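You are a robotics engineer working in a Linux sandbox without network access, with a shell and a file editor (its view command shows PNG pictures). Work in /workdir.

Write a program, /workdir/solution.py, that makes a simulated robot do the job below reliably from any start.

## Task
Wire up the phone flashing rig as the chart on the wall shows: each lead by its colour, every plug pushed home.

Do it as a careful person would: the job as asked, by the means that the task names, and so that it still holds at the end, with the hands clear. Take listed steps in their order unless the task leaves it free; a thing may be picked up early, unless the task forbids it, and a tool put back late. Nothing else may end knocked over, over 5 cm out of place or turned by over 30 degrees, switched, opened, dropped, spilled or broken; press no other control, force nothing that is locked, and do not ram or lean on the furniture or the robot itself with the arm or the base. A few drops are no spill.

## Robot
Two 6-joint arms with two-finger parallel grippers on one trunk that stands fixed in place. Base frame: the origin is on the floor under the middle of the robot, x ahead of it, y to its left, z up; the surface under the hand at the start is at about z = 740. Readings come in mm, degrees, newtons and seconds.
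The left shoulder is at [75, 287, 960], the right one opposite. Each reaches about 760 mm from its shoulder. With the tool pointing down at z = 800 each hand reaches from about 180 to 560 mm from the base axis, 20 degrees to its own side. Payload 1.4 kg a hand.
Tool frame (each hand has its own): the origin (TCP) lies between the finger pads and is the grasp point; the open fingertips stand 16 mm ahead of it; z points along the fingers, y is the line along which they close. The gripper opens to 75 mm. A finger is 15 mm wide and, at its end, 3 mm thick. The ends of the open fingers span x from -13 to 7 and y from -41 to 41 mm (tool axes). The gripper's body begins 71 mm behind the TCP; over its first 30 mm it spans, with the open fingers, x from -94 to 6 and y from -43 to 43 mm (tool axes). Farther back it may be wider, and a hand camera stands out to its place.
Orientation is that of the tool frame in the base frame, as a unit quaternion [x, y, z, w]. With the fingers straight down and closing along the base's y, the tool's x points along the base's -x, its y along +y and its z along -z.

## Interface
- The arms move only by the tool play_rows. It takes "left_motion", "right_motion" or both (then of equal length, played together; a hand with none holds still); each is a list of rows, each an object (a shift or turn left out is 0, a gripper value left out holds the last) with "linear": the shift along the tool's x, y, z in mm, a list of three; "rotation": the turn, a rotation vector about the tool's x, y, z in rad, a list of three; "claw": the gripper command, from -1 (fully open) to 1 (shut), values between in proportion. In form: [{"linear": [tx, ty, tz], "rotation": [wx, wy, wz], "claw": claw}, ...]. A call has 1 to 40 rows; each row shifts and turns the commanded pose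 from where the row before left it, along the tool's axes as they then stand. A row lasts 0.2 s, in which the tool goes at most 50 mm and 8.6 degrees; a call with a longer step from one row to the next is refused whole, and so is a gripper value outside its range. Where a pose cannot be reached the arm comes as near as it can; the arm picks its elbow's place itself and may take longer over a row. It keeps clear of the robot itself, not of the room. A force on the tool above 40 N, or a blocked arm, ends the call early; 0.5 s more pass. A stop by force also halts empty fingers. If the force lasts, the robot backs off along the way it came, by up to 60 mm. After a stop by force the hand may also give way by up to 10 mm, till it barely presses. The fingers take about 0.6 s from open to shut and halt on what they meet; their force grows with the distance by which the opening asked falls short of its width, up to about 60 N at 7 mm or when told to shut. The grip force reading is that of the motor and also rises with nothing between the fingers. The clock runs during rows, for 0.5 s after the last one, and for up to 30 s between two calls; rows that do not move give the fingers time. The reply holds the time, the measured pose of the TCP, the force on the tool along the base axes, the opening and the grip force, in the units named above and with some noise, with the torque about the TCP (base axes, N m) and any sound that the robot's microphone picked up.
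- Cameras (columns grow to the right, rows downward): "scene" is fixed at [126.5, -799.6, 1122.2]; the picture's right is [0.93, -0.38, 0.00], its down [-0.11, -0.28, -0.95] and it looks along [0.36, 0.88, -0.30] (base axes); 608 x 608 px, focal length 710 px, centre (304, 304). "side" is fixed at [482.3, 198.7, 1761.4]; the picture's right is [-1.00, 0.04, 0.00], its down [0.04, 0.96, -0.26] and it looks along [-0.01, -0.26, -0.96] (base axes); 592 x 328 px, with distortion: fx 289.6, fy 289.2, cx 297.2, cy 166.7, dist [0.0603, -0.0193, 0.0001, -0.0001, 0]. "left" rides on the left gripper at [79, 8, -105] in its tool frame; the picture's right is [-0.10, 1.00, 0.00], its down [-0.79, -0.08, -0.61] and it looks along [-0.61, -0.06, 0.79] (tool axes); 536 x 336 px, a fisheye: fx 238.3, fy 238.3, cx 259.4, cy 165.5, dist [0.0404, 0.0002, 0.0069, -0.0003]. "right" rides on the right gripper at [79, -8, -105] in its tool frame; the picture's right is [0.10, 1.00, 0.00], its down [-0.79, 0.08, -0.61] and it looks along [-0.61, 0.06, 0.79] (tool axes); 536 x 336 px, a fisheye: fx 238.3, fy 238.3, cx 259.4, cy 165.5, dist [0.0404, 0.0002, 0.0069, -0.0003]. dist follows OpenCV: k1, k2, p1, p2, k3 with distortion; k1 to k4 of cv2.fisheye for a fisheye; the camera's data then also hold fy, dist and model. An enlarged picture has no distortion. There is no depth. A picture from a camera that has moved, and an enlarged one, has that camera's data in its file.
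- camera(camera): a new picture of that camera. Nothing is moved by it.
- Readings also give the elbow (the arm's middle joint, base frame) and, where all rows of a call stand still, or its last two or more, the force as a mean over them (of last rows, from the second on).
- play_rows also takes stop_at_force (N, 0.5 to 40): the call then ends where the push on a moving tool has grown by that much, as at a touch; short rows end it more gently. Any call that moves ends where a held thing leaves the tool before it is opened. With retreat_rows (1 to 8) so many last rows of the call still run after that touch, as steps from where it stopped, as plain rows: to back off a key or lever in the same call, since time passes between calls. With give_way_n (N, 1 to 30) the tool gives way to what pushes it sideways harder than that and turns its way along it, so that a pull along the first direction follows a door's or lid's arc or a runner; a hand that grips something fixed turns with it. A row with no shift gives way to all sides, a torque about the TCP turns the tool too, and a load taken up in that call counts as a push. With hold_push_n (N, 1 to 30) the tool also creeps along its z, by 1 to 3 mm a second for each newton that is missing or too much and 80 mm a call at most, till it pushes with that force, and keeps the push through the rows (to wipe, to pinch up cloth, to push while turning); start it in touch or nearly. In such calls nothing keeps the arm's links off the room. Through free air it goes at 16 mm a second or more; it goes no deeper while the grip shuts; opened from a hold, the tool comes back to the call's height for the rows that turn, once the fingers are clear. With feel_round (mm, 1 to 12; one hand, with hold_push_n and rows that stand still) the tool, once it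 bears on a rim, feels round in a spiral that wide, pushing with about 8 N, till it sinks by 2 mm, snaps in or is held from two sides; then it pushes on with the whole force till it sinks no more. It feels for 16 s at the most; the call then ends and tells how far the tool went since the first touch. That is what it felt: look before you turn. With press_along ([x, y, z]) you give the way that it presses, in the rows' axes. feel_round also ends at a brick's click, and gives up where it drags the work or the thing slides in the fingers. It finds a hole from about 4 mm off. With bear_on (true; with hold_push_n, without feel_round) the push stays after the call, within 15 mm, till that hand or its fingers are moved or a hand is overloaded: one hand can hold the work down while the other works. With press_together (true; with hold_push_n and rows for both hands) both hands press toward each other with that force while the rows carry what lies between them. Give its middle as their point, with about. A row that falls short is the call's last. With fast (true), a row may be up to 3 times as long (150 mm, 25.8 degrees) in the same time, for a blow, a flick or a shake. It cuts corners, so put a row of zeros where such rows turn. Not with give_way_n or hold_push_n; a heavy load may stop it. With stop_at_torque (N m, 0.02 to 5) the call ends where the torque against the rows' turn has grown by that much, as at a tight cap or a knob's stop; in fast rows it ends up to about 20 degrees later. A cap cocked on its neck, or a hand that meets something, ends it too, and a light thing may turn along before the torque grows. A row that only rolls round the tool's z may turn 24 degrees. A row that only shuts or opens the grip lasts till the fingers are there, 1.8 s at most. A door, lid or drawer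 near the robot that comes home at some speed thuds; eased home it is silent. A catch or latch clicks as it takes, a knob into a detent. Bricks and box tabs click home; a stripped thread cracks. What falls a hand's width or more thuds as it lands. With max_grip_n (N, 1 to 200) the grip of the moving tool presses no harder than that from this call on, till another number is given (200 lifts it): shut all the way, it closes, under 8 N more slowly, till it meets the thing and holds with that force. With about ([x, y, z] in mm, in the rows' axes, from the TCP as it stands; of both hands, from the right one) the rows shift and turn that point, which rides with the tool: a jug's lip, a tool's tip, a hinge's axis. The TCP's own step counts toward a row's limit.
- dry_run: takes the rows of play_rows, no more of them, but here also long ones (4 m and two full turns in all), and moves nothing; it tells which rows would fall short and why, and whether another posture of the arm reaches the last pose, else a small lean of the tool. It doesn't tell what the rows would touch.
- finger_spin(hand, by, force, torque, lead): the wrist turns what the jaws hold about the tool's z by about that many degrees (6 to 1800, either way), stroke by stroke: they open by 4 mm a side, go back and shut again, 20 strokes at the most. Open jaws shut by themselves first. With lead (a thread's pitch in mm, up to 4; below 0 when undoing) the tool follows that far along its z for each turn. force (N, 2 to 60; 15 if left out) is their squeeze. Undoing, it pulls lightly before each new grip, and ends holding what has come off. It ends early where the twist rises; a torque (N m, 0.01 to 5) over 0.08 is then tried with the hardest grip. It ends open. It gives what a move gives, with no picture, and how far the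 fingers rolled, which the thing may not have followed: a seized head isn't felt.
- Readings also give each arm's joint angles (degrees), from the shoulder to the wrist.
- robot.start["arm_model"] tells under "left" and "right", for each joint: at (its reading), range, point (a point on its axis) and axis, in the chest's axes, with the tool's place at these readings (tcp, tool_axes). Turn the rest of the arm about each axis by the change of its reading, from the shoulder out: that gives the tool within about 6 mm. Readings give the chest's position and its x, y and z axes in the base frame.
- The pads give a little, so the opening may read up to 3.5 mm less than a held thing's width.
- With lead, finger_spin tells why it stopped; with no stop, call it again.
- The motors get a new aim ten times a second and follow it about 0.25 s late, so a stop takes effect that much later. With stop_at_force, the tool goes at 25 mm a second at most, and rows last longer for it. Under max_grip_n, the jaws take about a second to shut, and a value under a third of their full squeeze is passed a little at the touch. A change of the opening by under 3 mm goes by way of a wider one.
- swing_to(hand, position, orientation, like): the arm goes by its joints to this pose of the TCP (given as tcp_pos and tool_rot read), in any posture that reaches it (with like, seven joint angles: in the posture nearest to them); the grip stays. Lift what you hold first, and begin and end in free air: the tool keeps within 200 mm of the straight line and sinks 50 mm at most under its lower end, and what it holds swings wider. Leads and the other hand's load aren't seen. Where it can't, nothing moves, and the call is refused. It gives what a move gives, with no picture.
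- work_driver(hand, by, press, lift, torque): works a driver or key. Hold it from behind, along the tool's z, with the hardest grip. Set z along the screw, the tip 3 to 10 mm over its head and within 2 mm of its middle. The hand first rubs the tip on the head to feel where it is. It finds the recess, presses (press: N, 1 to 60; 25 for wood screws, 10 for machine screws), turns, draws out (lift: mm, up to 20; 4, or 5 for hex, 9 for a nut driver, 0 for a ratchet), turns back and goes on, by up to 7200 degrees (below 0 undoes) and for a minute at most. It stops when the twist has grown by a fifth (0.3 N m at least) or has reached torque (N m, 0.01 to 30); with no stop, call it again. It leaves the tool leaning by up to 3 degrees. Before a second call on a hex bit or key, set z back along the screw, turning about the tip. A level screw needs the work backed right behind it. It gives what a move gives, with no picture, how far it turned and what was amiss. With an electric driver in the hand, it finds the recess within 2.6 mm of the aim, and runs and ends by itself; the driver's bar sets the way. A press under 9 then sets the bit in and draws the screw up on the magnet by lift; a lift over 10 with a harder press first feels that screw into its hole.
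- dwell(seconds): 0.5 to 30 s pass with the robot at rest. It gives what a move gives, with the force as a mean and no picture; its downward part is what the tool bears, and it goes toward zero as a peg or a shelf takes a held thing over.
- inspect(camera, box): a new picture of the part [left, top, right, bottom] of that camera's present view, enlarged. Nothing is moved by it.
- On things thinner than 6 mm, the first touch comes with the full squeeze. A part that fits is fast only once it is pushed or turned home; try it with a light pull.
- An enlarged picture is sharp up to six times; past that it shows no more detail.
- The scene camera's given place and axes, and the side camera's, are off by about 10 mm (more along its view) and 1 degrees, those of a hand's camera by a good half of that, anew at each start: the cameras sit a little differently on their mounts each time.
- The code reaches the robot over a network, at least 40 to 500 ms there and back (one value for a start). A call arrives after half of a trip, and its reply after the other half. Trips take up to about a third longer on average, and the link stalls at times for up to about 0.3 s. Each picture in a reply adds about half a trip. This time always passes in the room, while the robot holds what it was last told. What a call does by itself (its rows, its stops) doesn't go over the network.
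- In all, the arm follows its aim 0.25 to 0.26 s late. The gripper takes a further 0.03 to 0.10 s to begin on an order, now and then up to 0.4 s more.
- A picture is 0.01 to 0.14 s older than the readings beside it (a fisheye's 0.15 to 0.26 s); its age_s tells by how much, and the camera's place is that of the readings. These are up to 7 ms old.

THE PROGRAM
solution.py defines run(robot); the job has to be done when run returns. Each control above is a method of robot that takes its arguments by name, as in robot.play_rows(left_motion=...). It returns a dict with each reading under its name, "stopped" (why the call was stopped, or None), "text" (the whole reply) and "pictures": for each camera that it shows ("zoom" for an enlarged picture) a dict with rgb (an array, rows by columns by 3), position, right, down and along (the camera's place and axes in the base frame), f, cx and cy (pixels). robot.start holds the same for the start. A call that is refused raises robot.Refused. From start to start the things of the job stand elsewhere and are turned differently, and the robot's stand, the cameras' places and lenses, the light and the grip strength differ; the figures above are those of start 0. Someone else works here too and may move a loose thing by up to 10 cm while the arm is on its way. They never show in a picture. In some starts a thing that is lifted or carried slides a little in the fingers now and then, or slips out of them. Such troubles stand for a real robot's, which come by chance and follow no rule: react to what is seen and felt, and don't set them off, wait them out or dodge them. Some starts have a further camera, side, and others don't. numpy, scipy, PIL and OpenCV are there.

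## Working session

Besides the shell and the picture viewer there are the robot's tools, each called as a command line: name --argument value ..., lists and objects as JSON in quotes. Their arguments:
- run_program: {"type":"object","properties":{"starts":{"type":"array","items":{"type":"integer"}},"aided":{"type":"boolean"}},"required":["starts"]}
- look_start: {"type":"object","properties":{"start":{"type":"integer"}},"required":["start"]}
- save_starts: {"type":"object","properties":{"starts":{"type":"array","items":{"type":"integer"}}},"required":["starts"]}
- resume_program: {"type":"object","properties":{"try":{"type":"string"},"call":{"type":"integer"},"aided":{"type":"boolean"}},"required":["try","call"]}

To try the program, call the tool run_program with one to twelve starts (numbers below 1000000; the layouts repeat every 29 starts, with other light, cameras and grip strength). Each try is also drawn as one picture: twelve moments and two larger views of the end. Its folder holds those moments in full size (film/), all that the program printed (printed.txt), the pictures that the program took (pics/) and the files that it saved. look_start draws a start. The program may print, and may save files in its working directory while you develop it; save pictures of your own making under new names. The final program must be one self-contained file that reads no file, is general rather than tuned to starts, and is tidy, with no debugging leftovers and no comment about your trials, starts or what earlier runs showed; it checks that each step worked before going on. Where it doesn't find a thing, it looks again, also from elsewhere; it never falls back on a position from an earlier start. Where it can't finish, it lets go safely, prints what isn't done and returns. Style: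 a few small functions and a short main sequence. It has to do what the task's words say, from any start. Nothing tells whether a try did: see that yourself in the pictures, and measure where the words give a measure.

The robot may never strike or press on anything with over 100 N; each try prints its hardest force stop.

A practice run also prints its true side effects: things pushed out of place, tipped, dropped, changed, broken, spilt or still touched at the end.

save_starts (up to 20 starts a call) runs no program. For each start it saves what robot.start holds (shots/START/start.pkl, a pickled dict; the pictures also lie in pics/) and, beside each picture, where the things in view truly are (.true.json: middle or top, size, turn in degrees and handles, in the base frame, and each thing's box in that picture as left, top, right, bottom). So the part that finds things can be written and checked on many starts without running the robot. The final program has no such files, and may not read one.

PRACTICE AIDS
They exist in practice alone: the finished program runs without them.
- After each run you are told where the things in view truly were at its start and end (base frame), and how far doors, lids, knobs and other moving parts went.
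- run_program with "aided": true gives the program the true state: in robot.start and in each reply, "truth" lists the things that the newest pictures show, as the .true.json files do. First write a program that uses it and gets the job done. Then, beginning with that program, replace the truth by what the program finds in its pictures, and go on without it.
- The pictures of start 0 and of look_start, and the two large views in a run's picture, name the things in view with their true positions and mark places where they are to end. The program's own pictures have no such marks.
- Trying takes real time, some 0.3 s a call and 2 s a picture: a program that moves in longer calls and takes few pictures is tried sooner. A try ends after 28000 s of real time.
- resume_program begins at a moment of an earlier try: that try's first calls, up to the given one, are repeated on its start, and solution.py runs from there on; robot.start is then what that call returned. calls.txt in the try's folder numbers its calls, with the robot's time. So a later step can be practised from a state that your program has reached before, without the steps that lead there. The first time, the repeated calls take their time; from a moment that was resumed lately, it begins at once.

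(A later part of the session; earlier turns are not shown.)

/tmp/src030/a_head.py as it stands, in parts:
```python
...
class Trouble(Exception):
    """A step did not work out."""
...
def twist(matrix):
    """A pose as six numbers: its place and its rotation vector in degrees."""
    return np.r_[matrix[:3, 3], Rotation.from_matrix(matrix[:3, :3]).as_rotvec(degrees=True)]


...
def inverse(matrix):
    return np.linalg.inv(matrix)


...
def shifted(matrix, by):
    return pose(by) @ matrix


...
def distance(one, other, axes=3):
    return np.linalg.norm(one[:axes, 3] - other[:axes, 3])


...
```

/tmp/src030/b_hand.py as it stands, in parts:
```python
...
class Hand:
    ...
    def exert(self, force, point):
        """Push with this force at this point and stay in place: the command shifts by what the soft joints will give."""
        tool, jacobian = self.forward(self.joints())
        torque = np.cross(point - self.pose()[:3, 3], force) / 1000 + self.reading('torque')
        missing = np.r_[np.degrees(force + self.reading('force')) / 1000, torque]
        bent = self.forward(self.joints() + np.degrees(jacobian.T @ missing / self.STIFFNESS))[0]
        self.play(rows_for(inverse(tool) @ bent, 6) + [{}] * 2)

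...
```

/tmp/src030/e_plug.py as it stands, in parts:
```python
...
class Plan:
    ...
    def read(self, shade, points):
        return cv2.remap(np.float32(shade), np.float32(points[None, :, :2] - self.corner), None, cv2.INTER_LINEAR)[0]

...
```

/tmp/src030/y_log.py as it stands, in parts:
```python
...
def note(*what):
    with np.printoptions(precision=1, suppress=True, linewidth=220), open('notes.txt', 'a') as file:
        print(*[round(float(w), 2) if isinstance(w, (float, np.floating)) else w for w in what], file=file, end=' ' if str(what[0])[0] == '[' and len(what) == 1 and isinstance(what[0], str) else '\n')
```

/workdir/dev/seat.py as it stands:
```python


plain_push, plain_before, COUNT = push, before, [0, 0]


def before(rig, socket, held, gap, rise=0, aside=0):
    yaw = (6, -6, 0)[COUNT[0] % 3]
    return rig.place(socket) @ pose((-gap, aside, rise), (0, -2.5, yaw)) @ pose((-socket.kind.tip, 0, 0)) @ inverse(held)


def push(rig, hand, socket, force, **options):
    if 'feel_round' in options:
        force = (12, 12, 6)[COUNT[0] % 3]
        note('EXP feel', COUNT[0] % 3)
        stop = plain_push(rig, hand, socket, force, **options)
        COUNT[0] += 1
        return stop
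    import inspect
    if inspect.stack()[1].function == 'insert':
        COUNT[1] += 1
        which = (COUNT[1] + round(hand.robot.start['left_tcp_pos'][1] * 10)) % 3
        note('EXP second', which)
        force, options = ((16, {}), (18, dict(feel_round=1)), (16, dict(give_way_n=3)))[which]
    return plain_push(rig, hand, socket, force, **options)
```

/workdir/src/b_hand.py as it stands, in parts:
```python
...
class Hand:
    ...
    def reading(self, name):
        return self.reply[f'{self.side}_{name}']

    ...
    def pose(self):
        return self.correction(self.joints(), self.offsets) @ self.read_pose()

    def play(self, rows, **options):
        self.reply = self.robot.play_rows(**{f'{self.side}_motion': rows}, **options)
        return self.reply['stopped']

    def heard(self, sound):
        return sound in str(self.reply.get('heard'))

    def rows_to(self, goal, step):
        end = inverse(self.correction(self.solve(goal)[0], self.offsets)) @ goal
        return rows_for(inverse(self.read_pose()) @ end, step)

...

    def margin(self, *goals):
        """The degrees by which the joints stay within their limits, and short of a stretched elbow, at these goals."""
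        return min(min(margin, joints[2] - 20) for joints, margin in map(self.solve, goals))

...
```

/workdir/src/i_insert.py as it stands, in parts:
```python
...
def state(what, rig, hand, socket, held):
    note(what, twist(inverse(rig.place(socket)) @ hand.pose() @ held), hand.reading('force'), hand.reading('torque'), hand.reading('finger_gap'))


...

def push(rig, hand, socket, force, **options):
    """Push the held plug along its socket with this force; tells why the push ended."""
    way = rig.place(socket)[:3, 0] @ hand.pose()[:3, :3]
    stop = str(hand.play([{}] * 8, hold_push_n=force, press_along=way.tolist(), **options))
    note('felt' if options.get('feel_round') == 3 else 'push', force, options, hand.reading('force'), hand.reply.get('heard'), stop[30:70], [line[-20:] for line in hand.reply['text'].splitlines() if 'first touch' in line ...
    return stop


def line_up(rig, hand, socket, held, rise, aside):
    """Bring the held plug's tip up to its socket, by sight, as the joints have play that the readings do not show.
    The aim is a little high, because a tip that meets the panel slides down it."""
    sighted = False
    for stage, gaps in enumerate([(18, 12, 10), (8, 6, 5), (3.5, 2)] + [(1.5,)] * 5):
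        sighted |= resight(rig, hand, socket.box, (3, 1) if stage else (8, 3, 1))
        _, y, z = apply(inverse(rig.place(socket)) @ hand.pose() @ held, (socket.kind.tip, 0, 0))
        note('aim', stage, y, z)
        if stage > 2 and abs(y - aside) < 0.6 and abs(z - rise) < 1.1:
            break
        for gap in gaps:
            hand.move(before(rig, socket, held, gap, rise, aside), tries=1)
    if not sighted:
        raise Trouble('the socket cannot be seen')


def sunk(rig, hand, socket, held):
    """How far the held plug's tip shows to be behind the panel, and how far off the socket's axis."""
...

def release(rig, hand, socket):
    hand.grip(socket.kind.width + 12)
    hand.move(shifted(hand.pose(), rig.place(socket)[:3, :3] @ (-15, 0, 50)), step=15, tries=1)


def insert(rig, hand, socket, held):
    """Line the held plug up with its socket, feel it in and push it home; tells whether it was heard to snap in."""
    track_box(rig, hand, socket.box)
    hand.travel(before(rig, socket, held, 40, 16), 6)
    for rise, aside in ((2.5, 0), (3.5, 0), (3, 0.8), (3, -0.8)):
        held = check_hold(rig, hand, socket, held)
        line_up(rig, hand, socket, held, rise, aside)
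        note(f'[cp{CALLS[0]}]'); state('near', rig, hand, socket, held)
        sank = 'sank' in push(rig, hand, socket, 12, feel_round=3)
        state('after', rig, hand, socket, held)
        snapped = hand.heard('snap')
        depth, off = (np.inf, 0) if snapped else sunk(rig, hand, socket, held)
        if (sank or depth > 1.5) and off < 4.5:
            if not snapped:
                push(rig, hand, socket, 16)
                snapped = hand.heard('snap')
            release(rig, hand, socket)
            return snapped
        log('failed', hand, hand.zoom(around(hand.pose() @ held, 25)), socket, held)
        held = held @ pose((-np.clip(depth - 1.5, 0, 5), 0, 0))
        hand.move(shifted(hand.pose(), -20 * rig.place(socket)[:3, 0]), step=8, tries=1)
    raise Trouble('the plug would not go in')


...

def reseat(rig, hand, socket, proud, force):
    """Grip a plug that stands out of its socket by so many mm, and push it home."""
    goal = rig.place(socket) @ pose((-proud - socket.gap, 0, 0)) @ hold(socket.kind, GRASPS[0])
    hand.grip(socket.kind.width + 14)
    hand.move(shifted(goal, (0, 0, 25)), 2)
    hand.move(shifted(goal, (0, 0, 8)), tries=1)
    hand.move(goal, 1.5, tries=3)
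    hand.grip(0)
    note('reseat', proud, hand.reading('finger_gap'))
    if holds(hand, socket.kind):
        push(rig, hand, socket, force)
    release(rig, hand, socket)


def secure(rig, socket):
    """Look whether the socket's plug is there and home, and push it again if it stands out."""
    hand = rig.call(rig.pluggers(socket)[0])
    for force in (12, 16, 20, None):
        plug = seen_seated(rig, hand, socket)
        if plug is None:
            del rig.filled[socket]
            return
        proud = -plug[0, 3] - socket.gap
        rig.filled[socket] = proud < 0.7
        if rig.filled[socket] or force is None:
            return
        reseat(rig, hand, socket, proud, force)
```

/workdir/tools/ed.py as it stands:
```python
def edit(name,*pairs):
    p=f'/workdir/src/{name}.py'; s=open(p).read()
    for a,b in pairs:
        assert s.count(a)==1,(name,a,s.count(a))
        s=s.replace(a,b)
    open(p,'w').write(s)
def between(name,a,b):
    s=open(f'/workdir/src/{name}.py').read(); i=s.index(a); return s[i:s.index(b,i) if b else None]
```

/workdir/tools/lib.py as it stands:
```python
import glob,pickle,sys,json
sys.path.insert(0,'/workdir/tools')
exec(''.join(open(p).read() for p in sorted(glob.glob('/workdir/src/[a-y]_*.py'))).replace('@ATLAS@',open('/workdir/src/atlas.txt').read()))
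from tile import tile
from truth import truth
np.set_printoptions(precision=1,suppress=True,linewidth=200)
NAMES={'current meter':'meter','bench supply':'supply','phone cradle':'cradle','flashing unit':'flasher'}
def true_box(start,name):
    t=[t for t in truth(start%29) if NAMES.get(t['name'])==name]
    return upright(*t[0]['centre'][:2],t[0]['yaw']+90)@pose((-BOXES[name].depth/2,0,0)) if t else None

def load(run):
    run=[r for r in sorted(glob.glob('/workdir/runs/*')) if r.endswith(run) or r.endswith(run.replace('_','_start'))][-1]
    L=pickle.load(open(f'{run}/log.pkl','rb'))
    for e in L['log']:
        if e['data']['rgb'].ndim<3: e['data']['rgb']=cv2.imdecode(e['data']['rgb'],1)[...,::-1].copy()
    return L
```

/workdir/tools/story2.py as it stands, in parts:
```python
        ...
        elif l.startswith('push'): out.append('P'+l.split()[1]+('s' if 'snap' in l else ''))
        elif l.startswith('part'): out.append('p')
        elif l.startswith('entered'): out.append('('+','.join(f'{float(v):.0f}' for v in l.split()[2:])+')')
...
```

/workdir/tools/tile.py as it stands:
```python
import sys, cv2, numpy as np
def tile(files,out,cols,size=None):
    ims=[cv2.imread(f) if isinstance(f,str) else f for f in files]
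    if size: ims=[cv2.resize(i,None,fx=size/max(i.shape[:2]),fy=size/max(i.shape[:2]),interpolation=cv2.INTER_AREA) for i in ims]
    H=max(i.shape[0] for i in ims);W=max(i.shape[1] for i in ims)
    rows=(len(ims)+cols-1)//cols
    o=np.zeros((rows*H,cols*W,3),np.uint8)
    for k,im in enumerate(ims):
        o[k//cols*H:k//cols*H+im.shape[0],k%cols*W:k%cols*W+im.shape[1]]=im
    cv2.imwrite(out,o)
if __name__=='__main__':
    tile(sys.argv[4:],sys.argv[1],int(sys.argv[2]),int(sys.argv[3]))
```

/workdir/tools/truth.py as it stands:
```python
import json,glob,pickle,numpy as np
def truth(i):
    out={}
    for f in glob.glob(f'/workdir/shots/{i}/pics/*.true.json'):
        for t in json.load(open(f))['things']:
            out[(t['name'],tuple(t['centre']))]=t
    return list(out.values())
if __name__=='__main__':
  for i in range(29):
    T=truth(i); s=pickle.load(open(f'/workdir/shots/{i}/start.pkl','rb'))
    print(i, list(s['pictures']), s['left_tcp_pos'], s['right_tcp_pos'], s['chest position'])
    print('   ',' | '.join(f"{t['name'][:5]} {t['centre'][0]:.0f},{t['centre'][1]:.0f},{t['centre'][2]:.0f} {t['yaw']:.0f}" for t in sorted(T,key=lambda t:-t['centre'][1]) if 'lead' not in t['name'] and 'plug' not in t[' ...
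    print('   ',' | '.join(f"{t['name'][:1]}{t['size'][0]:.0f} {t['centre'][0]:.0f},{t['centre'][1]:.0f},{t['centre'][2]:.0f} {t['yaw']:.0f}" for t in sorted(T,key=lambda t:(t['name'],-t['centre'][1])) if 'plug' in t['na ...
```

```bash
cd /workdir && cp /tmp/src030/b_hand.py src/b_hand.py && python3 - <<'E'
import sys; sys.path.insert(0,'tools')
from ed import *
edit('b_hand',("    def margin(self, *goals):",'''    def let_up(self, point):
        """Stop pushing at this point."""
        for _ in range(4):
            if np.linalg.norm(self.reading('force')) > 3.5:
                self.exert(np.zeros(3), point)

    def margin(self, *goals):'''))
edit('i_insert',
(between('i_insert','def push(','def line_up'),'''def push(rig, hand, socket, **options):
    """Let the held plug creep along its socket till it bears, and let up; tells whether it sank, and whether it snapped in."""
    place = rig.place(socket)
    stop = hand.play([{}] * 8, hold_push_n=12, press_along=(place[:3, 0] @ hand.pose()[:3, :3]).tolist(), **options)
    snapped = hand.heard('snap')
    note('felt' if options else 'push', 12, hand.reading('force'), hand.reply.get('heard'), str(stop)[30:70], [line[-20:] for line in hand.reply['text'].splitlines() if 'first touch' in line])
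    hand.let_up(place[:3, 3])
    return 'sank' in str(stop), snapped


def press(rig, hand, socket):
    """Press the held plug along its socket, harder and harder, and let up; tells whether it snapped in."""
    place, start = rig.place(socket), hand.pose()
    for force in (10, 16, 20, 24):
        hand.exert(force * place[:3, 0], place[:3, 3])
        snapped = hand.heard('snap')
        note('press', force, snapped, twist(inverse(start) @ hand.pose()), hand.reading('force'), hand.reading('torque'))
        if snapped or distance(start, hand.pose()) > 10:
            break
    hand.let_up(place[:3, 3])
    return snapped


'''),
("def release(",'''def draw_back(rig, hand, socket, held, depth):
    """Draw the held plug back from the panel; tells whether it came free. If the box comes along, both are put back."""
    start = hand.pose()
    hand.play(hand.rows_to(shifted(start, -18 * rig.place(socket)[:3, 0]), 6) + [{}])
    free = not hand.heard('snap') and sunk(rig, hand, socket, held)[0] < depth - 11
    note('free' if free else 'caught', hand.reading('force'))
    if not free:
        hand.play(hand.rows_to(start, 6) + [{}])
        hand.let_up(rig.place(socket)[:3, 3])
    return free


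def release('''),
(between('i_insert',"        sank = 'sank' in push","    raise Trouble('the plug would not go in')"),
'''        sank, snapped = push(rig, hand, socket, feel_round=3)
        state('after', rig, hand, socket, held)
        depth, off = (np.inf, 0) if snapped else sunk(rig, hand, socket, held)
        if (sank or depth > 1.5) and off < 4.5:
            snapped = snapped or press(rig, hand, socket)
        elif draw_back(rig, hand, socket, held, depth):
            held = held @ pose((-np.clip(depth - 1.5, 0, 5), 0, 0))
            continue
        release(rig, hand, socket)
        return snapped
'''),
("def reseat(rig, hand, socket, proud, force):","def reseat(rig, hand, socket, proud, stiff):"),
("        push(rig, hand, socket, force)\n","        if stiff:\n            press(rig, hand, socket)\n        push(rig, hand, socket)\n"),
("    for force in (12, 16, 20, None):\n","    for pushes in range(4):\n"),
("or force is None:","or pushes == 3:"),
("reseat(rig, hand, socket, proud, force)","reseat(rig, hand, socket, proud, pushes > 0 and proud > 1.2)"))
s=open('tools/story2.py').read()
s=s.replace("        elif l.startswith('part')","        elif l.startswith('press'): out.append('x'+l.split()[1]+('s' if 'True' in l else ''))\n        elif l.startswith(('free','caught')): out.append(l.split()[0])\n        elif l.startswith('part')")
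open('tools/story2.py','w').write(s)
open('dev/seat.py','w').write('''

plain_push, COUNT = push, [0, 0]


def before(rig, socket, held, gap, rise=0, aside=0):
    yaw = (7, -7)[COUNT[0] % 2]
    return rig.place(socket) @ pose((-gap, aside, rise), (0, -2.5, yaw)) @ pose((-socket.kind.tip, 0, 0)) @ inverse(held)


def push(rig, hand, socket, **options):
    COUNT[0] += bool(options)
    return plain_push(rig, hand, socket, **options)
''')
E
sed -n '/^def insert/,/^def connect/p;/^def reseat/,$p' src/i_insert.py; python3 tools/build.py dev/seat.py +main && python3 tools/names.py
```

```text
def insert(rig, hand, socket, held):
    """Line the held plug up with its socket, feel it in and push it home; tells whether it was heard to snap in."""
    track_box(rig, hand, socket.box)
    hand.travel(before(rig, socket, held, 40, 16), 6)
    for rise, aside in ((2.5, 0), (3.5, 0), (3, 0.8), (3, -0.8)):
        held = check_hold(rig, hand, socket, held)
        line_up(rig, hand, socket, held, rise, aside)
        note(f'[cp{CALLS[0]}]'); state('near', rig, hand, socket, held)
        sank, snapped = push(rig, hand, socket, feel_round=3)
        state('after', rig, hand, socket, held)
        depth, off = (np.inf, 0) if snapped else sunk(rig, hand, socket, held)
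        if (sank or depth > 1.5) and off < 4.5:
            snapped = snapped or press(rig, hand, socket)
        elif draw_back(rig, hand, socket, held, depth):
            held = held @ pose((-np.clip(depth - 1.5, 0, 5), 0, 0))
            continue
        release(rig, hand, socket)
        return snapped
    raise Trouble('the plug would not go in')


def connect(rig, socket, failures):
def reseat(rig, hand, socket, proud, stiff):
    """Grip a plug that stands out of its socket by so many mm, and push it home."""
    goal = rig.place(socket) @ pose((-proud - socket.gap, 0, 0)) @ hold(socket.kind, GRASPS[0])
    hand.grip(socket.kind.width + 14)
    hand.move(shifted(goal, (0, 0, 25)), 2)
    hand.move(shifted(goal, (0, 0, 8)), tries=1)
    hand.move(goal, 1.5, tries=3)
    hand.grip(0)
    note('reseat', proud, hand.reading('finger_gap'))
    if holds(hand, socket.kind):
        if stiff:
            press(rig, hand, socket)
        push(rig, hand, socket)
    release(rig, hand, socket)


def secure(rig, socket):
    """Look whether the socket's plug is there and home, and push it again if it stands out."""
    hand = rig.call(rig.pluggers(socket)[0])
    for pushes in range(4):
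        plug = seen_seated(rig, hand, socket)
        if plug is None:
            del rig.filled[socket]
            return
        proud = -plug[0, 3] - socket.gap
        rig.filled[socket] = proud < 0.7
        if rig.filled[socket] or pushes == 3:
            return
        reseat(rig, hand, socket, proud, pushes > 0 and proud > 1.2)
unused: ['checkpoint', 'restore']
```

run_program --starts '[100,103,107,110,112,113,114,115]'

```text
start 100: the program ran to its end; ended at 1395 s after 928 calls; force stops 0; side effects: none; picture: runs/033_start100/film.png
truly, at the start (base frame, mm): red lead middle [437.0, 159.0, 742.0]; red plug middle [428.0, 405.0, 745.0], turned 2.0 degrees; red plug middle [443.0, -88.0, 745.0], turned -178.0 degrees; orange lead middle [335.0, 177.0, 743.0]; orange plug middle [389.0, 418.0, 745.0], turned -12.0 degrees; orange plug middle [286.0, -64.0, 745.0], turned 168.0 degrees; white lead middle [422.0, 88.0, 742.0]; white plug middle [419.0, 335.0, 745.0], turned -1.0 degrees; white plug middle [426.0, -157.0, 744.0], turned -179.0 degrees; green lead middle [310.0, 106.0, 742.0]; green plug middle [323.0, 351.0, 744.0], turned -3.0 degrees; green plug middle [297.0, -140.0, 745.0], turned 177.0 degrees; bench supply middle [536.0, 183.0, 795.0], turned -93.0 degrees; current meter middle [569.0, 355.0, 788.0], turned -90.0 degrees; phone cradle middle [550.0, 19.0, 776.0], turned -82.0 degrees; flashing unit middle [554.0, -148.0, 783.0], turned -84.0 degrees
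truly, at the end (base frame, mm): red lead middle [360.0, 282.0, 755.0]; red plug middle [492.0, 386.0, 777.0], turned -90.0 degrees; red plug middle [460.0, 199.0, 776.0], turned -80.0 degrees; orange lead middle [371.0, 176.0, 761.0]; orange plug middle [491.0, 321.0, 776.0], turned -88.0 degrees; orange plug middle [474.0, 67.0, 767.0], turned -92.0 degrees; white lead middle [359.0, -15.0, 756.0]; white plug middle [468.0, 128.0, 777.0], turned -84.0 degrees; white plug middle [475.0, -122.0, 776.0], turned -84.0 degrees; green lead middle [362.0, -74.0, 765.0]; green plug middle [473.0, 11.0, 803.0], turned -96.0 degrees; green plug middle [483.0, -189.0, 776.0], turned -87.0 degrees; current meter middle [566.0, 354.0, 788.0], turned -90.0 degrees; bench supply middle [548.0, 174.0, 795.0], turned -83.0 degrees; flashing unit middle [554.0, -148.0, 783.0], turned -84.0 degrees
All four leads are plugged in as the chart shows.

start 103: the program ran to its end; ended at 1907 s after 1482 calls; force stops 0; side effects: none; picture: runs/033_start103/film.png
truly, at the start (base frame, mm): red lead middle [428.0, 158.0, 742.0]; red plug middle [387.0, 401.0, 745.0], turned 9.0 degrees; red plug middle [463.0, -86.0, 745.0], turned -171.0 degrees; orange lead middle [363.0, 33.0, 746.0]; orange plug middle [424.0, 271.0, 745.0], turned 161.0 degrees; orange plug middle [295.0, -204.0, 745.0], turned -21.0 degrees; white lead middle [414.0, -68.0, 742.0]; white plug middle [406.0, 178.0, 745.0], turned 2.0 degrees; white plug middle [417.0, -312.0, 744.0], turned -180.0 degrees; green lead middle [327.0, 51.0, 742.0]; green plug middle [316.0, 295.0, 744.0], turned 3.0 degrees; green plug middle [340.0, -196.0, 745.0], turned -178.0 degrees; bench supply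 middle [559.0, 85.0, 795.0], turned -90.0 degrees; current meter middle [563.0, 241.0, 788.0], turned -90.0 degrees; phone cradle middle [559.0, -90.0, 776.0], turned -90.0 degrees; flashing unit middle [546.0, -257.0, 783.0], turned -87.0 degrees
truly, at the end (base frame, mm): red lead middle [366.0, 185.0, 755.0]; red plug middle [496.0, 272.0, 776.0], turned -91.0 degrees; red plug middle [476.0, 121.0, 776.0], turned -90.0 degrees; orange lead middle [369.0, 77.0, 760.0]; orange plug middle [495.0, 208.0, 776.0], turned 90.0 degrees; orange plug middle [474.0, -53.0, 767.0], turned 87.0 degrees; white lead middle [364.0, -90.0, 755.0]; white plug middle [475.0, 49.0, 777.0], turned -90.0 degrees; white plug middle [467.0, -230.0, 776.0], turned -81.0 degrees; green lead middle [250.0, -242.0, 744.0]; green plug middle [344.0, -86.0, 747.0], turned 89.0 degrees; green plug middle [385.0, -330.0, 748.0], turned -15.0 degrees; flashing unit middle [546.0, -257.0, 783.0], turned -87.0 degrees; current meter middle [570.0, 240.0, 788.0], turned -90.0 degrees; phone cradle middle [559.0, -90.0, 776.0], turned -90.0 degrees; bench supply middle [560.0, 85.0, 795.0], turned -90.0 degrees
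Stopped: dev time limit
Not done: green lead to flasher DATA, green lead to cradle PHONE.

start 107: the program ran to its end; ended at 1248 s after 921 calls; force stops 2, the hardest at 40 N; side effects: none; picture: runs/033_start107/film.png
truly, at the start (base frame, mm): red lead middle [431.0, 80.0, 742.0]; red plug middle [436.0, 326.0, 745.0], turned -1.0 degrees; red plug middle [435.0, -167.0, 745.0], turned -175.0 degrees; orange lead middle [352.0, -12.0, 742.0]; orange plug middle [405.0, 228.0, 745.0], turned -13.0 degrees; orange plug middle [304.0, -255.0, 745.0], turned 168.0 degrees; white lead middle [422.0, -105.0, 743.0]; white plug middle [414.0, 141.0, 747.0], turned -3.0 degrees; white plug middle [448.0, -348.0, 744.0], turned -173.0 degrees; green lead middle [258.0, -25.0, 742.0]; green plug middle [276.0, 219.0, 744.0], turned -4.0 degrees; green plug middle [239.0, -271.0, 745.0], turned 176.0 degrees; phone cradle middle [559.0, -140.0, 776.0], turned -90.0 degrees; bench supply middle [545.0, 48.0, 795.0], turned -84.0 degrees; flashing unit middle [541.0, -310.0, 783.0], turned -88.0 degrees; current meter middle [555.0, 208.0, 788.0], turned -83.0 degrees
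truly, at the end (base frame, mm): red lead middle [364.0, 124.0, 757.0]; red plug middle [476.0, 228.0, 776.0], turned -80.0 degrees; red plug middle [473.0, 100.0, 776.0], turned -92.0 degrees; orange lead middle [364.0, 23.0, 756.0]; orange plug middle [484.0, 164.0, 776.0], turned -79.0 degrees; orange plug middle [474.0, -104.0, 767.0], turned -92.0 degrees; white lead middle [376.0, -130.0, 757.0]; white plug middle [468.0, 29.0, 777.0], turned -95.0 degrees; white plug middle [484.0, -282.0, 776.0], turned -84.0 degrees; green lead middle [361.0, -267.0, 764.0]; green plug middle [472.0, -165.0, 803.0], turned -83.0 degrees; green plug middle [493.0, -349.0, 776.0], turned -84.0 degrees; flashing unit middle [563.0, -307.0, 783.0], turned -84.0 degrees; current meter middle [555.0, 208.0, 788.0], turned -82.0 degrees; phone cradle middle [559.0, -140.0, 776.0], turned -90.0 degrees; bench supply middle [555.0, 59.0, 795.0], turned -94.0 degrees
All four leads are plugged in as the chart shows.

start 110: the program ran to its end; ended at 1302 s after 966 calls; force stops 0; side effects: none; picture: runs/033_start110/film.png
truly, at the start (base frame, mm): red lead middle [417.0, 14.0, 742.0]; red plug middle [395.0, 259.0, 745.0], turned 6.0 degrees; red plug middle [438.0, -232.0, 745.0], turned -175.0 degrees; orange lead middle [327.0, -18.0, 743.0]; orange plug middle [342.0, 228.0, 745.0], turned -3.0 degrees; orange plug middle [303.0, -264.0, 746.0], turned 170.0 degrees; white lead middle [402.0, -95.0, 742.0]; white plug middle [392.0, 152.0, 745.0], turned 2.0 degrees; white plug middle [410.0, -340.0, 744.0], turned -178.0 degrees; green lead middle [313.0, -195.0, 742.0]; green plug middle [293.0, 49.0, 744.0], turned 5.0 degrees; green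 plug middle [332.0, -441.0, 745.0], turned -175.0 degrees; phone cradle middle [555.0, -186.0, 776.0], turned -92.0 degrees; flashing unit middle [551.0, -360.0, 783.0], turned -90.0 degrees; bench supply middle [559.0, -15.0, 795.0], turned -90.0 degrees; current meter middle [561.0, 148.0, 788.0], turned -92.0 degrees
truly, at the end (base frame, mm): red lead middle [367.0, 90.0, 755.0]; red plug middle [494.0, 185.0, 776.0], turned -95.0 degrees; red plug middle [474.0, 20.0, 776.0], turned -87.0 degrees; orange lead middle [370.0, -12.0, 758.0]; orange plug middle [489.0, 122.0, 777.0], turned -96.0 degrees; orange plug middle [474.0, -145.0, 767.0], turned -93.0 degrees; white lead middle [366.0, -208.0, 757.0]; white plug middle [471.0, -54.0, 774.0], turned -82.0 degrees; white plug middle [478.0, -344.0, 776.0], turned -83.0 degrees; green lead middle [361.0, -303.0, 762.0]; green plug middle [470.0, -203.0, 803.0], turned -93.0 degrees; green plug middle [487.0, -411.0, 776.0], turned -86.0 degrees; flashing unit middle [558.0, -368.0, 783.0], turned -83.0 degrees; phone cradle middle [557.0, -185.0, 776.0], turned -93.0 degrees; current meter middle [566.0, 148.0, 788.0], turned -94.0 degrees; bench supply middle [559.0, -15.0, 795.0], turned -90.0 degrees
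All four leads are plugged in as the chart shows.

start 112: the program ran to its end; ended at 1387 s after 935 calls; force stops 0; side effects: none; picture: runs/033_start112/film.png
truly, at the start (base frame, mm): red lead middle [455.0, 185.0, 742.0]; red plug middle [445.0, 432.0, 745.0], turned 2.0 degrees; red plug middle [466.0, -61.0, 745.0], turned -178.0 degrees; orange lead middle [372.0, 139.0, 742.0]; orange plug middle [375.0, 386.0, 745.0], turned 0.0 degrees; orange plug middle [372.0, -108.0, 745.0], turned 180.0 degrees; white lead middle [432.0, 2.0, 742.0]; white plug middle [416.0, 249.0, 745.0], turned 4.0 degrees; white plug middle [447.0, -242.0, 744.0], turned -176.0 degrees; green lead middle [299.0, 36.0, 742.0]; green plug middle [287.0, 281.0, 744.0], turned 3.0 degrees; green plug middle [310.0, -210.0, 745.0], turned -177.0 degrees; bench supply middle [549.0, 136.0, 795.0], turned -89.0 degrees; current meter middle [544.0, 290.0, 788.0], turned -87.0 degrees; phone cradle middle [559.0, -40.0, 776.0], turned -90.0 degrees; flashing unit middle [545.0, -191.0, 783.0], turned -85.0 degrees
truly, at the end (base frame, mm): red lead middle [363.0, 251.0, 754.0]; red plug middle [493.0, 348.0, 776.0], turned -100.0 degrees; red plug middle [466.0, 160.0, 775.0], turned -83.0 degrees; orange lead middle [372.0, 136.0, 759.0]; orange plug middle [482.0, 285.0, 776.0], turned -100.0 degrees; orange plug middle [475.0, -3.0, 766.0], turned -93.0 degrees; white lead middle [356.0, -49.0, 758.0]; white plug middle [473.0, 89.0, 777.0], turned -86.0 degrees; white plug middle [467.0, -170.0, 775.0], turned -84.0 degrees; green lead middle [356.0, -152.0, 763.0]; green plug middle [473.0, -63.0, 803.0], turned -86.0 degrees; green plug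 middle [479.0, -237.0, 777.0], turned -82.0 degrees; current meter middle [561.0, 304.0, 788.0], turned -100.0 degrees; flashing unit middle [548.0, -193.0, 783.0], turned -82.0 degrees; bench supply middle [554.0, 132.0, 795.0], turned -85.0 degrees; phone cradle middle [560.0, -40.0, 776.0], turned -90.0 degrees
All four leads are plugged in as the chart shows.

start 113: the program ran to its end; ended at 1910 s after 1276 calls; force stops 0; side effects: none; picture: runs/033_start113/film.png
truly, at the start (base frame, mm): red lead middle [480.0, 167.0, 742.0]; red plug middle [473.0, 413.0, 745.0], turned 2.0 degrees; red plug middle [487.0, -80.0, 745.0], turned -178.0 degrees; orange lead middle [373.0, 202.0, 743.0]; orange plug middle [402.0, 446.0, 745.0], turned 0.0 degrees; orange plug middle [343.0, -43.0, 745.0], turned 173.0 degrees; white lead middle [402.0, 135.0, 743.0]; white plug middle [358.0, 374.0, 745.0], turned 10.0 degrees; white plug middle [457.0, -99.0, 746.0], turned -174.0 degrees; green lead middle [435.0, 18.0, 743.0]; green plug middle [405.0, 257.0, 744.0], turned 21.0 degrees; green plug middle [460.0, -227.0, 745.0], turned -173.0 degrees; bench supply middle [601.0, 181.0, 795.0], turned -96.0 degrees; current meter middle [590.0, 343.0, 788.0], turned -85.0 degrees; phone cradle middle [594.0, 10.0, 776.0], turned -90.0 degrees
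truly, at the end (base frame, mm): red lead middle [404.0, 298.0, 754.0]; red plug middle [527.0, 387.0, 776.0], turned -93.0 degrees; red plug middle [522.0, 226.0, 776.0], turned -96.0 degrees; orange lead middle [407.0, 184.0, 754.0]; orange plug middle [523.0, 322.0, 776.0], turned -92.0 degrees; orange plug middle [510.0, 45.0, 766.0], turned -87.0 degrees; white lead middle [392.0, 17.0, 748.0]; white plug middle [502.0, 173.0, 745.0], turned -77.0 degrees; white plug middle [503.0, -117.0, 776.0], turned -86.0 degrees; green lead middle [238.0, -208.0, 720.0]; green plug middle [342.0, -101.0, 747.0], turned 136.0 degrees; green plug middle [339.0, -208.0, 748.0], turned -43.0 degrees; current meter middle [600.0, 351.0, 788.0], turned -93.0 degrees; bench supply middle [601.0, 181.0, 795.0], turned -96.0 degrees; flashing unit middle [582.0, -145.0, 783.0], turned -86.0 degrees
Stopped: dev time limit
Not done: green lead to flasher DATA, green lead to cradle PHONE, white lead to supply USB.

start 114: the program ran to its end; ended at 1907 s after 1274 calls; force stops 1, the hardest at 40 N; side effects: none; picture: runs/033_start114/film.png
truly, at the start (base frame, mm): red lead middle [480.0, 152.0, 742.0]; red plug middle [469.0, 399.0, 745.0], turned 2.0 degrees; red plug middle [490.0, -94.0, 745.0], turned -178.0 degrees; orange lead middle [400.0, 106.0, 742.0]; orange plug middle [389.0, 353.0, 745.0], turned 3.0 degrees; orange plug middle [411.0, -140.0, 745.0], turned -177.0 degrees; white lead middle [439.0, -43.0, 742.0]; white plug middle [447.0, 204.0, 745.0], turned -2.0 degrees; white plug middle [429.0, -287.0, 744.0], turned 178.0 degrees; green lead middle [393.0, -113.0, 742.0]; green plug middle [392.0, 133.0, 744.0], turned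 1.0 degrees; green plug middle [392.0, -359.0, 745.0], turned 180.0 degrees; bench supply middle [601.0, 82.0, 795.0], turned -88.0 degrees; phone cradle middle [604.0, -85.0, 776.0], turned -92.0 degrees; flashing unit middle [593.0, -244.0, 783.0], turned -85.0 degrees; current meter middle [603.0, 245.0, 788.0], turned -89.0 degrees
truly, at the end (base frame, mm): red lead middle [412.0, 171.0, 759.0]; red plug middle [530.0, 258.0, 776.0], turned -82.0 degrees; red plug middle [524.0, 127.0, 776.0], turned -94.0 degrees; orange lead middle [413.0, 68.0, 756.0]; orange plug middle [540.0, 195.0, 776.0], turned -81.0 degrees; orange plug middle [524.0, -43.0, 766.0], turned -93.0 degrees; white lead middle [392.0, -79.0, 752.0]; white plug middle [479.0, 95.0, 745.0], turned -70.0 degrees; white plug middle [515.0, -217.0, 776.0], turned -85.0 degrees; green lead middle [400.0, -191.0, 762.0]; green plug middle [519.0, -101.0, 803.0], turned -91.0 degrees; green plug middle [522.0, -285.0, 776.0], turned -85.0 degrees; flashing unit middle [593.0, -245.0, 782.0], turned -85.0 degrees; current meter middle [609.0, 238.0, 788.0], turned -81.0 degrees; bench supply middle [607.0, 88.0, 795.0], turned -92.0 degrees; phone cradle middle [606.0, -84.0, 776.0], turned -93.0 degrees
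Stopped: dev time limit
Not done: white lead to supply USB.

start 115: the program ran to its end; ended at 1795 s after 1230 calls; force stops 0; side effects: none; picture: runs/033_start115/film.png
truly, at the start (base frame, mm): red lead middle [440.0, 127.0, 743.0]; red plug middle [444.0, 373.0, 745.0], turned -1.0 degrees; red plug middle [424.0, -119.0, 746.0], turned 169.0 degrees; orange lead middle [343.0, 63.0, 742.0]; orange plug middle [314.0, 308.0, 745.0], turned 7.0 degrees; orange plug middle [376.0, -182.0, 745.0], turned -173.0 degrees; white lead middle [405.0, 34.0, 742.0]; white plug middle [353.0, 276.0, 745.0], turned 12.0 degrees; white plug middle [455.0, -205.0, 744.0], turned -169.0 degrees; green lead middle [257.0, 48.0, 742.0]; green plug middle [274.0, 292.0, 744.0], turned -4.0 degrees; green plug middle [239.0, -198.0, 745.0], turned 176.0 degrees; bench supply middle [559.0, 85.0, 795.0], turned -90.0 degrees; current meter middle [569.0, 251.0, 788.0], turned -90.0 degrees; phone cradle middle [559.0, -90.0, 776.0], turned -90.0 degrees; flashing unit middle [553.0, -260.0, 783.0], turned -89.0 degrees
truly, at the end (base frame, mm): red lead middle [368.0, 191.0, 755.0]; red plug middle [496.0, 283.0, 776.0], turned -90.0 degrees; red plug middle [475.0, 122.0, 776.0], turned -93.0 degrees; orange lead middle [374.0, 84.0, 755.0]; orange plug middle [495.0, 219.0, 776.0], turned -90.0 degrees; orange plug middle [475.0, -54.0, 767.0], turned -89.0 degrees; white lead middle [396.0, 35.0, 757.0]; white plug middle [475.0, 50.0, 777.0], turned -92.0 degrees; white plug middle [466.0, 110.0, 746.0], turned 31.0 degrees; green lead middle [356.0, -213.0, 769.0]; green plug middle [474.0, -112.0, 803.0], turned 92.0 degrees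; green plug middle [479.0, -295.0, 777.0], turned -89.0 degrees; flashing unit middle [553.0, -260.0, 783.0], turned -89.0 degrees; current meter middle [570.0, 250.0, 788.0], turned -90.0 degrees; phone cradle middle [560.0, -90.0, 776.0], turned -90.0 degrees; bench supply middle [560.0, 85.0, 795.0], turned -90.0 degrees
Not done: white lead to flasher POWER.
```

```bash
cd /workdir && python3 tools/story2.py 033 | sed -E 's/x10 x16 x20 x24/X/g; s/x10 //g; s/x16 //g; s/x20 //g' | cut -c1-1100
```

```text
## 100 | OUT@132 SANK (6,-3,5) (6,-3,4) caught :5.19 P12s | IN@266 s | DC@335 SANK (6,-3,1) x20s | BATTERY@427 p SANK (6,4,0) refound :4.13 P12s | POWER@598 s | DATA@673 relayB p p s | PHONE@811 p F (2,4,5) (0,16,12) caught :-1.9/0 | PHONE@946 p s | USB@1051 p SANK (10,-3,3) x16s | check@1155 POWER:1.05 P12 PHONE:1.55 P12 !left hand is held back refound IN:0.76 P12 => OK
## 103 | OUT@121 SANK (3,-2,2) x16s | IN@191 SANK (5,3,0) x20s | DC@266 F (7,-2,5) (-3,-3,5) caught :-0.4/0 | DC@365 F (8,4,6) (8,3,5) caught :5.29 P12 :2.0 x16s P12 | BATTERY@535 s | POWER@608 s | DATA@683 SANK (4,-3,4) (-1,-3,3) caught :-1.2/0 | DATA@763 p relayB p !gap | DATA@846 relayB p p relayB p POP !gap | PHONE@961 relayB !gap | PHONE@1031 relayB p relayB !gap | PHONE@1131 relayB relayB !gap | USB@1228 p F (8,2,3) x16s | check@1327 POWER:6.08/0.15 USB:1.06 P12 USB:0.73 P12 | POWER@1473 s | DATA@1528 relayB relayB !gap | DATA@1625 relayB relayB !gap | DATA@1716 relayB relayB !gap | PHONE@1799 relayB p relayB !gap | PHONE@1895 => Stopped: dev time limit
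Not done: green lead to flasher DATA, green lead to cradle PHONE.
## 107 | OUT@122 p s | IN@192 p SANK (5,4,1) (-6,6,2) caught :-0.4/0 | IN@276 s | DC@336 SANK (9,4,0) x20s | BATTERY@427 s | POWER@499 s | DATA@571 p 40N THUD F caught refound :-1.2/0 | DATA@679 p SANK (7,4,0) x20s | PHONE@770 p 40N !gap | PHONE@816 relayB p p s | USB@920 refound F (-0,4,-6) (-19,8,-12) free s | check@1046 DATA:1.3 P12 POWER:1.08 P12 USB:1.16 P12 !left hand is held back => OK
## 110 | OUT@119 F (-2,-21,-19) (-18,-28,-28) free s | IN@232 F (-2,-2,-1) (-14,-5,-2) free F (5,3,1) x16s | DC@352 s | BATTERY@429 p F caught :2.9/0.11 | BATTERY@548 SANK (5,-4,1) Xs | POWER@629 s | DATA@694 F (9,-2,3) refound :1.68 P12s :0.74 P12 | PHONE@863 p s | USB@928 p s | check@1005 POWER:1.11 P12 PHONE:1.14 P12 BATTERY:1.15 P12 USB:1.06 P12 USB:1.32 OUT:0.71 P12 IN:1.31 P12 => OK
## 112 | OUT@131 s | IN@202 SANK (6,3,-1) refound :4.36 P12 :4.58 P12 :4.69 x20s P12 :0.75 | DC@418 s | BATTERY@507 SANK (5,4,1) (-1,4,-0) caught :1.12/0.23 | BATTERY@604 p SANK (7,-4,0) Xs | POWER@700 s | DATA@767 p s | PHONE@852 p s | USB@936 p SANK (12,-3,1) x20s | check@1036 DATA:0.82 P12 PHONE:1.0 P12 BATTERY:1.15 P12 BATTERY:0.78 P12 USB:1.45 P12 OUT:1.26 P12 IN:0.83 P12 => OK
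## 113 | OUT@134 s | IN@204 SANK (8,3,3) :2.55 P12s | DC@346 F (9,-3,2) x20s | BATTERY@466 SANK (4,5,1) (-11,9,-5) free s | POWER@578 p THUD s | DATA@672 relayB !gap | DATA@741 relayB !gap | DATA@811 relayB relayB !gap | PHONE@909 p relayB p !gap | PHONE@1007 relayB !gap | PHONE@1075 relayB relayB !gap | USB@1171 relayB F (-14,4,-29) (-29,6,-29) free F (-7,10,-14) (-13,12,-12) caught :0.56/0.4 | check@1370 USB:2.1/0.32 DC:0.84 P12 | DATA@1503 relayL relayB !gap | DATA@1612 relayB relayB !gap | DATA@1712 relayB relayB !gap | PHONE@1817 relayB p relayB => Stopped: dev time limit
Not done: green lead to flasher DATA, green lead to cradle PHONE, white lead to supply USB.
## 114 | OUT@135 F (7,-3,3) refound :2.16 P12s :0.75 P12 | IN@325 SANK (8,2,5) (8,2,4) caught :3.49 P12s | DC@471 SANK (12,-3,3) x20s | BATTERY@562 p F (9,3,1) X :6.57 P12 :5.54 x16s P12 | POWER@787 s | DATA@862 p s | PHONE@944 p s | USB@1040 p F (1,4,-6) (-19,12,-15) free F caught :4.64/0.41 :4.84/0.42 :4.34/0.42 :4.69/0.41 | check@1293 DATA:0.94 P12 POWER:0.85 P12 PHONE:0.87 P12 USB:4.76/0.42 USB:2.88/0.41 USB:4.61/0.41 USB:1.37/0.4 DC:1.3 P12 USB:3.77/0.41 USB:5.09/0.41 USB:4.46/0.41 USB:0.87/0.41 40N => Stopped: dev time limit
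Not done: white lead to supply USB.
## 115 | OUT@129 p s | IN@210 s | DC@280 p F (12,-3,-0) x16s | BATTERY@398 F (9,3,-0) Xs | POWER@497 !its plug was not found | POWER@572 !its plug was not found | POWER@639 !its plug was not found | DATA@704 relayB p s | PHONE@828 p s | USB@912 p F (20,-1,-1) X :2.32 P12s :0.85 P12 | check@1125 DATA:0.82 P12 PHONE:0.97 P12 BATTERY:0.84 P12 DC:0.88 P12 OUT:1.12 P12 IN:0.78 P12 | POWER@1401 norelay !its plug lies out of reach | POWER@1448 !its plug was not found | POWER@1517 norelay !its plug lies out of reach | check@1538 | POWER@1626 norelay !its plug lies out of reach | POWER@1654 norelay !its plug lies out of reach | POWER@1676 norelay !its plug lies out of reach | check@1698 => Not done: white lead to flasher POWER.
```

```bash
cd /workdir && f() { sed -E 's/\[[0-9]+ panel\] //; s/  +/ /g; s/stopped in row.*hand\): //' | grep -vE "^panel \[" | cut -c1-150; }; echo 110; sed -n '/check supply USB/,/check meter OUT/p' runs/033_start110/notes.txt | f; echo 100; sed -n '/check cradle PHONE/,/check supply USB/p' runs/033_start100/notes.txt | f; echo 107;  sed -n '/check supply USB/,/check meter OUT/p' runs/033_start107/notes.txt | f
```

```text
110
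===== check supply USB t=1133.5 real=2501 cpu=149
[258 seat] panel [ 0.6 -0.5 -0.9 -0.3 -0.2 -0.1] (77, 90, 108)
[261 seat] seat supply USB [-2.6 -0.3 1.1 0.4 2.5 8.3] 0.9 proud 1.06
reseat 1.06 15.9
push 12 [-11.5, -3.0, 9.0] None []
[264 seat] panel [-1.1 1.9 -1.4 -0.4 -0.1 0.2] (75, 87, 108)
[267 seat] seat supply USB [-2.8 -0.3 0.7 -1.1 -0.9 6. ] 0.9 proud 1.32
reseat 1.32 0.2
[270 seat] panel [-1. 1.8 -0.8 -0.5 -0.2 0.3] (77, 89, 108)
[273 seat] seat supply USB [-2.2 -0.2 -3.1 0.3 11.6 11. ] 0.67 proud 0.68
===== check supply DC t=1198.0 real=2610 cpu=155
[276 seat] panel [ 2.5 2.6 0.2 -0.2 -0.3 0.2] (77, 88, 108)
[279 seat] seat supply DC [-0.8 -0.1 0.5 -8.6 -0.8 2.5] 0.92 proud 0.39
===== check meter OUT t=1215.3 real=2638 cpu=157
100
===== check cradle PHONE t=1219.3 real=2595 cpu=148
[240 seat] panel [ 2.1 -0.2 0.7 -0.9 0.3 -0.3] (49, 49, 74)
[243 seat] seat cradle PHONE [ -3.4 0.3 1.2 -1.4 -3.4 -12.1] 0.82 proud 1.55
reseat 1.55 12.0
push 12 [-9.9, 3.0, 6.9] None []
[246 seat] panel [ 0.4 -2.6 0.5 -1. 0.3 -0.7] (47, 47, 74)
[249 seat] seat cradle PHONE [-2.5 0.2 0.8 -0.4 -0.7 -5.5] 0.86 proud 0.58
===== check cradle BATTERY t=1264.7 real=2665 cpu=151
[252 seat] TROUBLE the left hand is held back
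===== check supply USB t=1289.0 real=2694 cpu=152
107
===== check supply USB t=1154.3 real=2369 cpu=154
[260 seat] panel [ 1.6 1.4 -0.3 -0.5 -0.1 -0. ] (78, 91, 108)
[263 seat] seat supply USB [-2.7 -0.1 0.8 2.5 0.7 4.4] 0.89 proud 1.16
reseat 1.16 16.1
push 12 [-11.1, 3.1, 9.2] None []
[266 seat] panel [ 1.8 1.8 -0.6 -0.3 -0.1 0. ] (78, 90, 108)
[269 seat] seat supply USB [-1.6 0.2 0.9 -0. 3.4 -1.2] 0.87 proud 0.13
===== check supply DC t=1199.6 real=2447 cpu=157
[272 seat] panel [ 0.6 0.1 0.5 -0.5 -0.2 0. ] (74, 82, 108)
[275 seat] seat supply DC [-1. -0.2 0.4 7.7 -1.7 2.2] 0.9 proud 0.56
===== check meter OUT t=1211.9 real=2471 cpu=159
```

```bash
cd /workdir && f() { sed -E 's/  +/ /g; s/stopped in row.*hand\): //' | cut -c1-170; }; sed -n '/check cradle BATTERY/,/check supply DC/p' runs/033_start100/notes.txt | f | head -12; echo; sed -n '/check meter OUT/,$p' runs/033_start107/notes.txt | f | head -20; grep -c "held back" runs/0[23]*/notes.txt | grep -v ":0"; python3 - <<'E'
import sys; sys.path.insert(0,'tools')
from lib import *
for run,rng in (('033_100',range(249,256)),('033_107',range(275,283))):
    L=load(run)
    for i in rng:
        if i<len(L['log']):
            e=L['log'][i]; print(run,i,e['tag'],e['side'],e['call'],twist(e['true'])[:3],e['joints'],e['gap'])
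E
cat tools/pick.py
```

```text
===== check cradle BATTERY t=1264.7 real=2665 cpu=151
panel [-1.2 0.1 -0.2 0.9 0.2 0.5] (49, 49, 74)
panel [-0.1 -0. 0. -0. 0.2 -0. ] (50, 50, 74)
[252 seat] TROUBLE the left hand is held back
===== check supply USB t=1289.0 real=2694 cpu=152
panel None 0
refound [ 11.6 -17.6 -3.1 -0.5 0.6 10.4]
panel [ 0.1 -0. 1.9 0. 0.1 0. ] (75, 82, 108)
[256 seat] panel [-0.1 0.7 -0.4 -0.5 0. -0.1] (77, 90, 108)
panel [ 0. -0. 0. -0. -0. -0.] (78, 90, 108)
[259 seat] seat supply USB [-2. 0.2 0.8 -1.4 1.1 -1.3] 0.9 proud 0.46
===== check supply DC t=1306.6 real=2730 cpu=159

===== check meter OUT t=1211.9 real=2471 cpu=159
TROUBLE the left hand is held back
===== check meter IN t=1229.7 real=2490 cpu=159
panel [ 0. -0.6 -1.4 0.1 0.2 -0.4] (83, 83, 92)
panel [ 0. 0. 0. 0. -0. 0.] (83, 83, 92)
[278 seat] panel [ 1. 1.9 0.4 -0.4 -0.1 0.1] (78, 79, 92)
panel [-0.1 -0. 0.2 0. 0.1 -0. ] (78, 79, 92)
[281 seat] seat meter IN [-0.8 -0.3 0.2 -7. -0.5 1.4] 0.91 proud 0.43
runs/021_start19/notes.txt:1
runs/028_start36/notes.txt:2
runs/028_start42/notes.txt:1
runs/033_start100/notes.txt:1
runs/033_start107/notes.txt:1
033_100 249 seat left 831 [452.2  15.5 875.1] [36.9 29.9 94.6 20.8 94.4 13.4] 74.9
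033_100 250 panel left 834 [456.9  72.9 844.3] [ 35.1  33.9  93.8  31.3 115.8  57.9] 74.9
033_100 251 panel left 835 [456.9  72.9 844.3] [ 35.1  33.9  93.8  31.3 115.8  57.9] 74.9
033_100 252 seat left 836 [456.9  72.9 844.3] [ 35.1  33.9  93.8  31.3 115.8  57.9] 74.9
033_100 253 panel left 850 [428.  150.8 857.9] [ 28.6  18.2 115.4  19.9 115.1  48. ] 74.9
033_100 254 sight left 853 [427.9 150.8 857.7] [ 28.6  18.2 115.5  19.9 115.1  48. ] 74.9
033_100 255 panel left 854 [427.9 150.8 857.7] [ 28.6  18.2 115.5  19.9 115.1  48. ] 74.9
033_107 275 seat left 893 [459.9 111.4 857. ] [ 25.8  21.8 112.3  10.1  87.8   1.2] 74.9
033_107 276 panel left 908 [459.9 234.6 853.8] [ 16.8  20.6 112.7  22.4 116.   48.6] 74.8
033_107 277 panel left 909 [459.9 234.6 853.8] [ 16.8  20.6 112.7  22.4 116.   48.6] 74.8
033_107 278 seat left 910 [459.9 234.6 853.8] [ 16.8  20.6 112.7  22.4 116.   48.6] 74.8
033_107 279 panel left 914 [460.2 234.7 855.4] [  9.3  15.5 121.2   8.4  85.5  -2.9] 74.8
033_107 280 panel left 915 [460.2 234.7 855.4] [  9.3  15.5 121.2   8.4  85.5  -2.9] 74.8
033_107 281 seat left 916 [460.2 234.7 855.4] [  9.3  15.5 121.2   8.4  85.5  -2.9] 74.8
import sys; sys.path.insert(0,'/workdir/tools')
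from lib import *
ims=[]; cols,size=int(sys.argv[1]),int(sys.argv[2])
for spec in sys.argv[3:]:
    run,idx=spec.split(':'); L=load(run)
    for i in map(int,idx.split(',')):
        e=L['log'][i]; im=np.clip(255*(e['data']['rgb']/255.)**.7,0,255).astype(np.uint8)[::-1,::-1,::-1].copy()
        if im.shape[1]>1.3*im.shape[0]: im=im[:,100:436]
        im=cv2.resize(im,(size,size),interpolation=cv2.INTER_AREA)
        cv2.putText(im,f"{run[4:]}/{i} {e['tag']}",(5,20),0,.6,(255,255,0),2); ims.append(im)
while len(ims)%cols: ims.append(0*ims[0])
cv2.imwrite('/workdir/view/p.png',np.concatenate([np.concatenate(ims[i:i+cols],1) for i in range(0,len(ims),cols)]))
```

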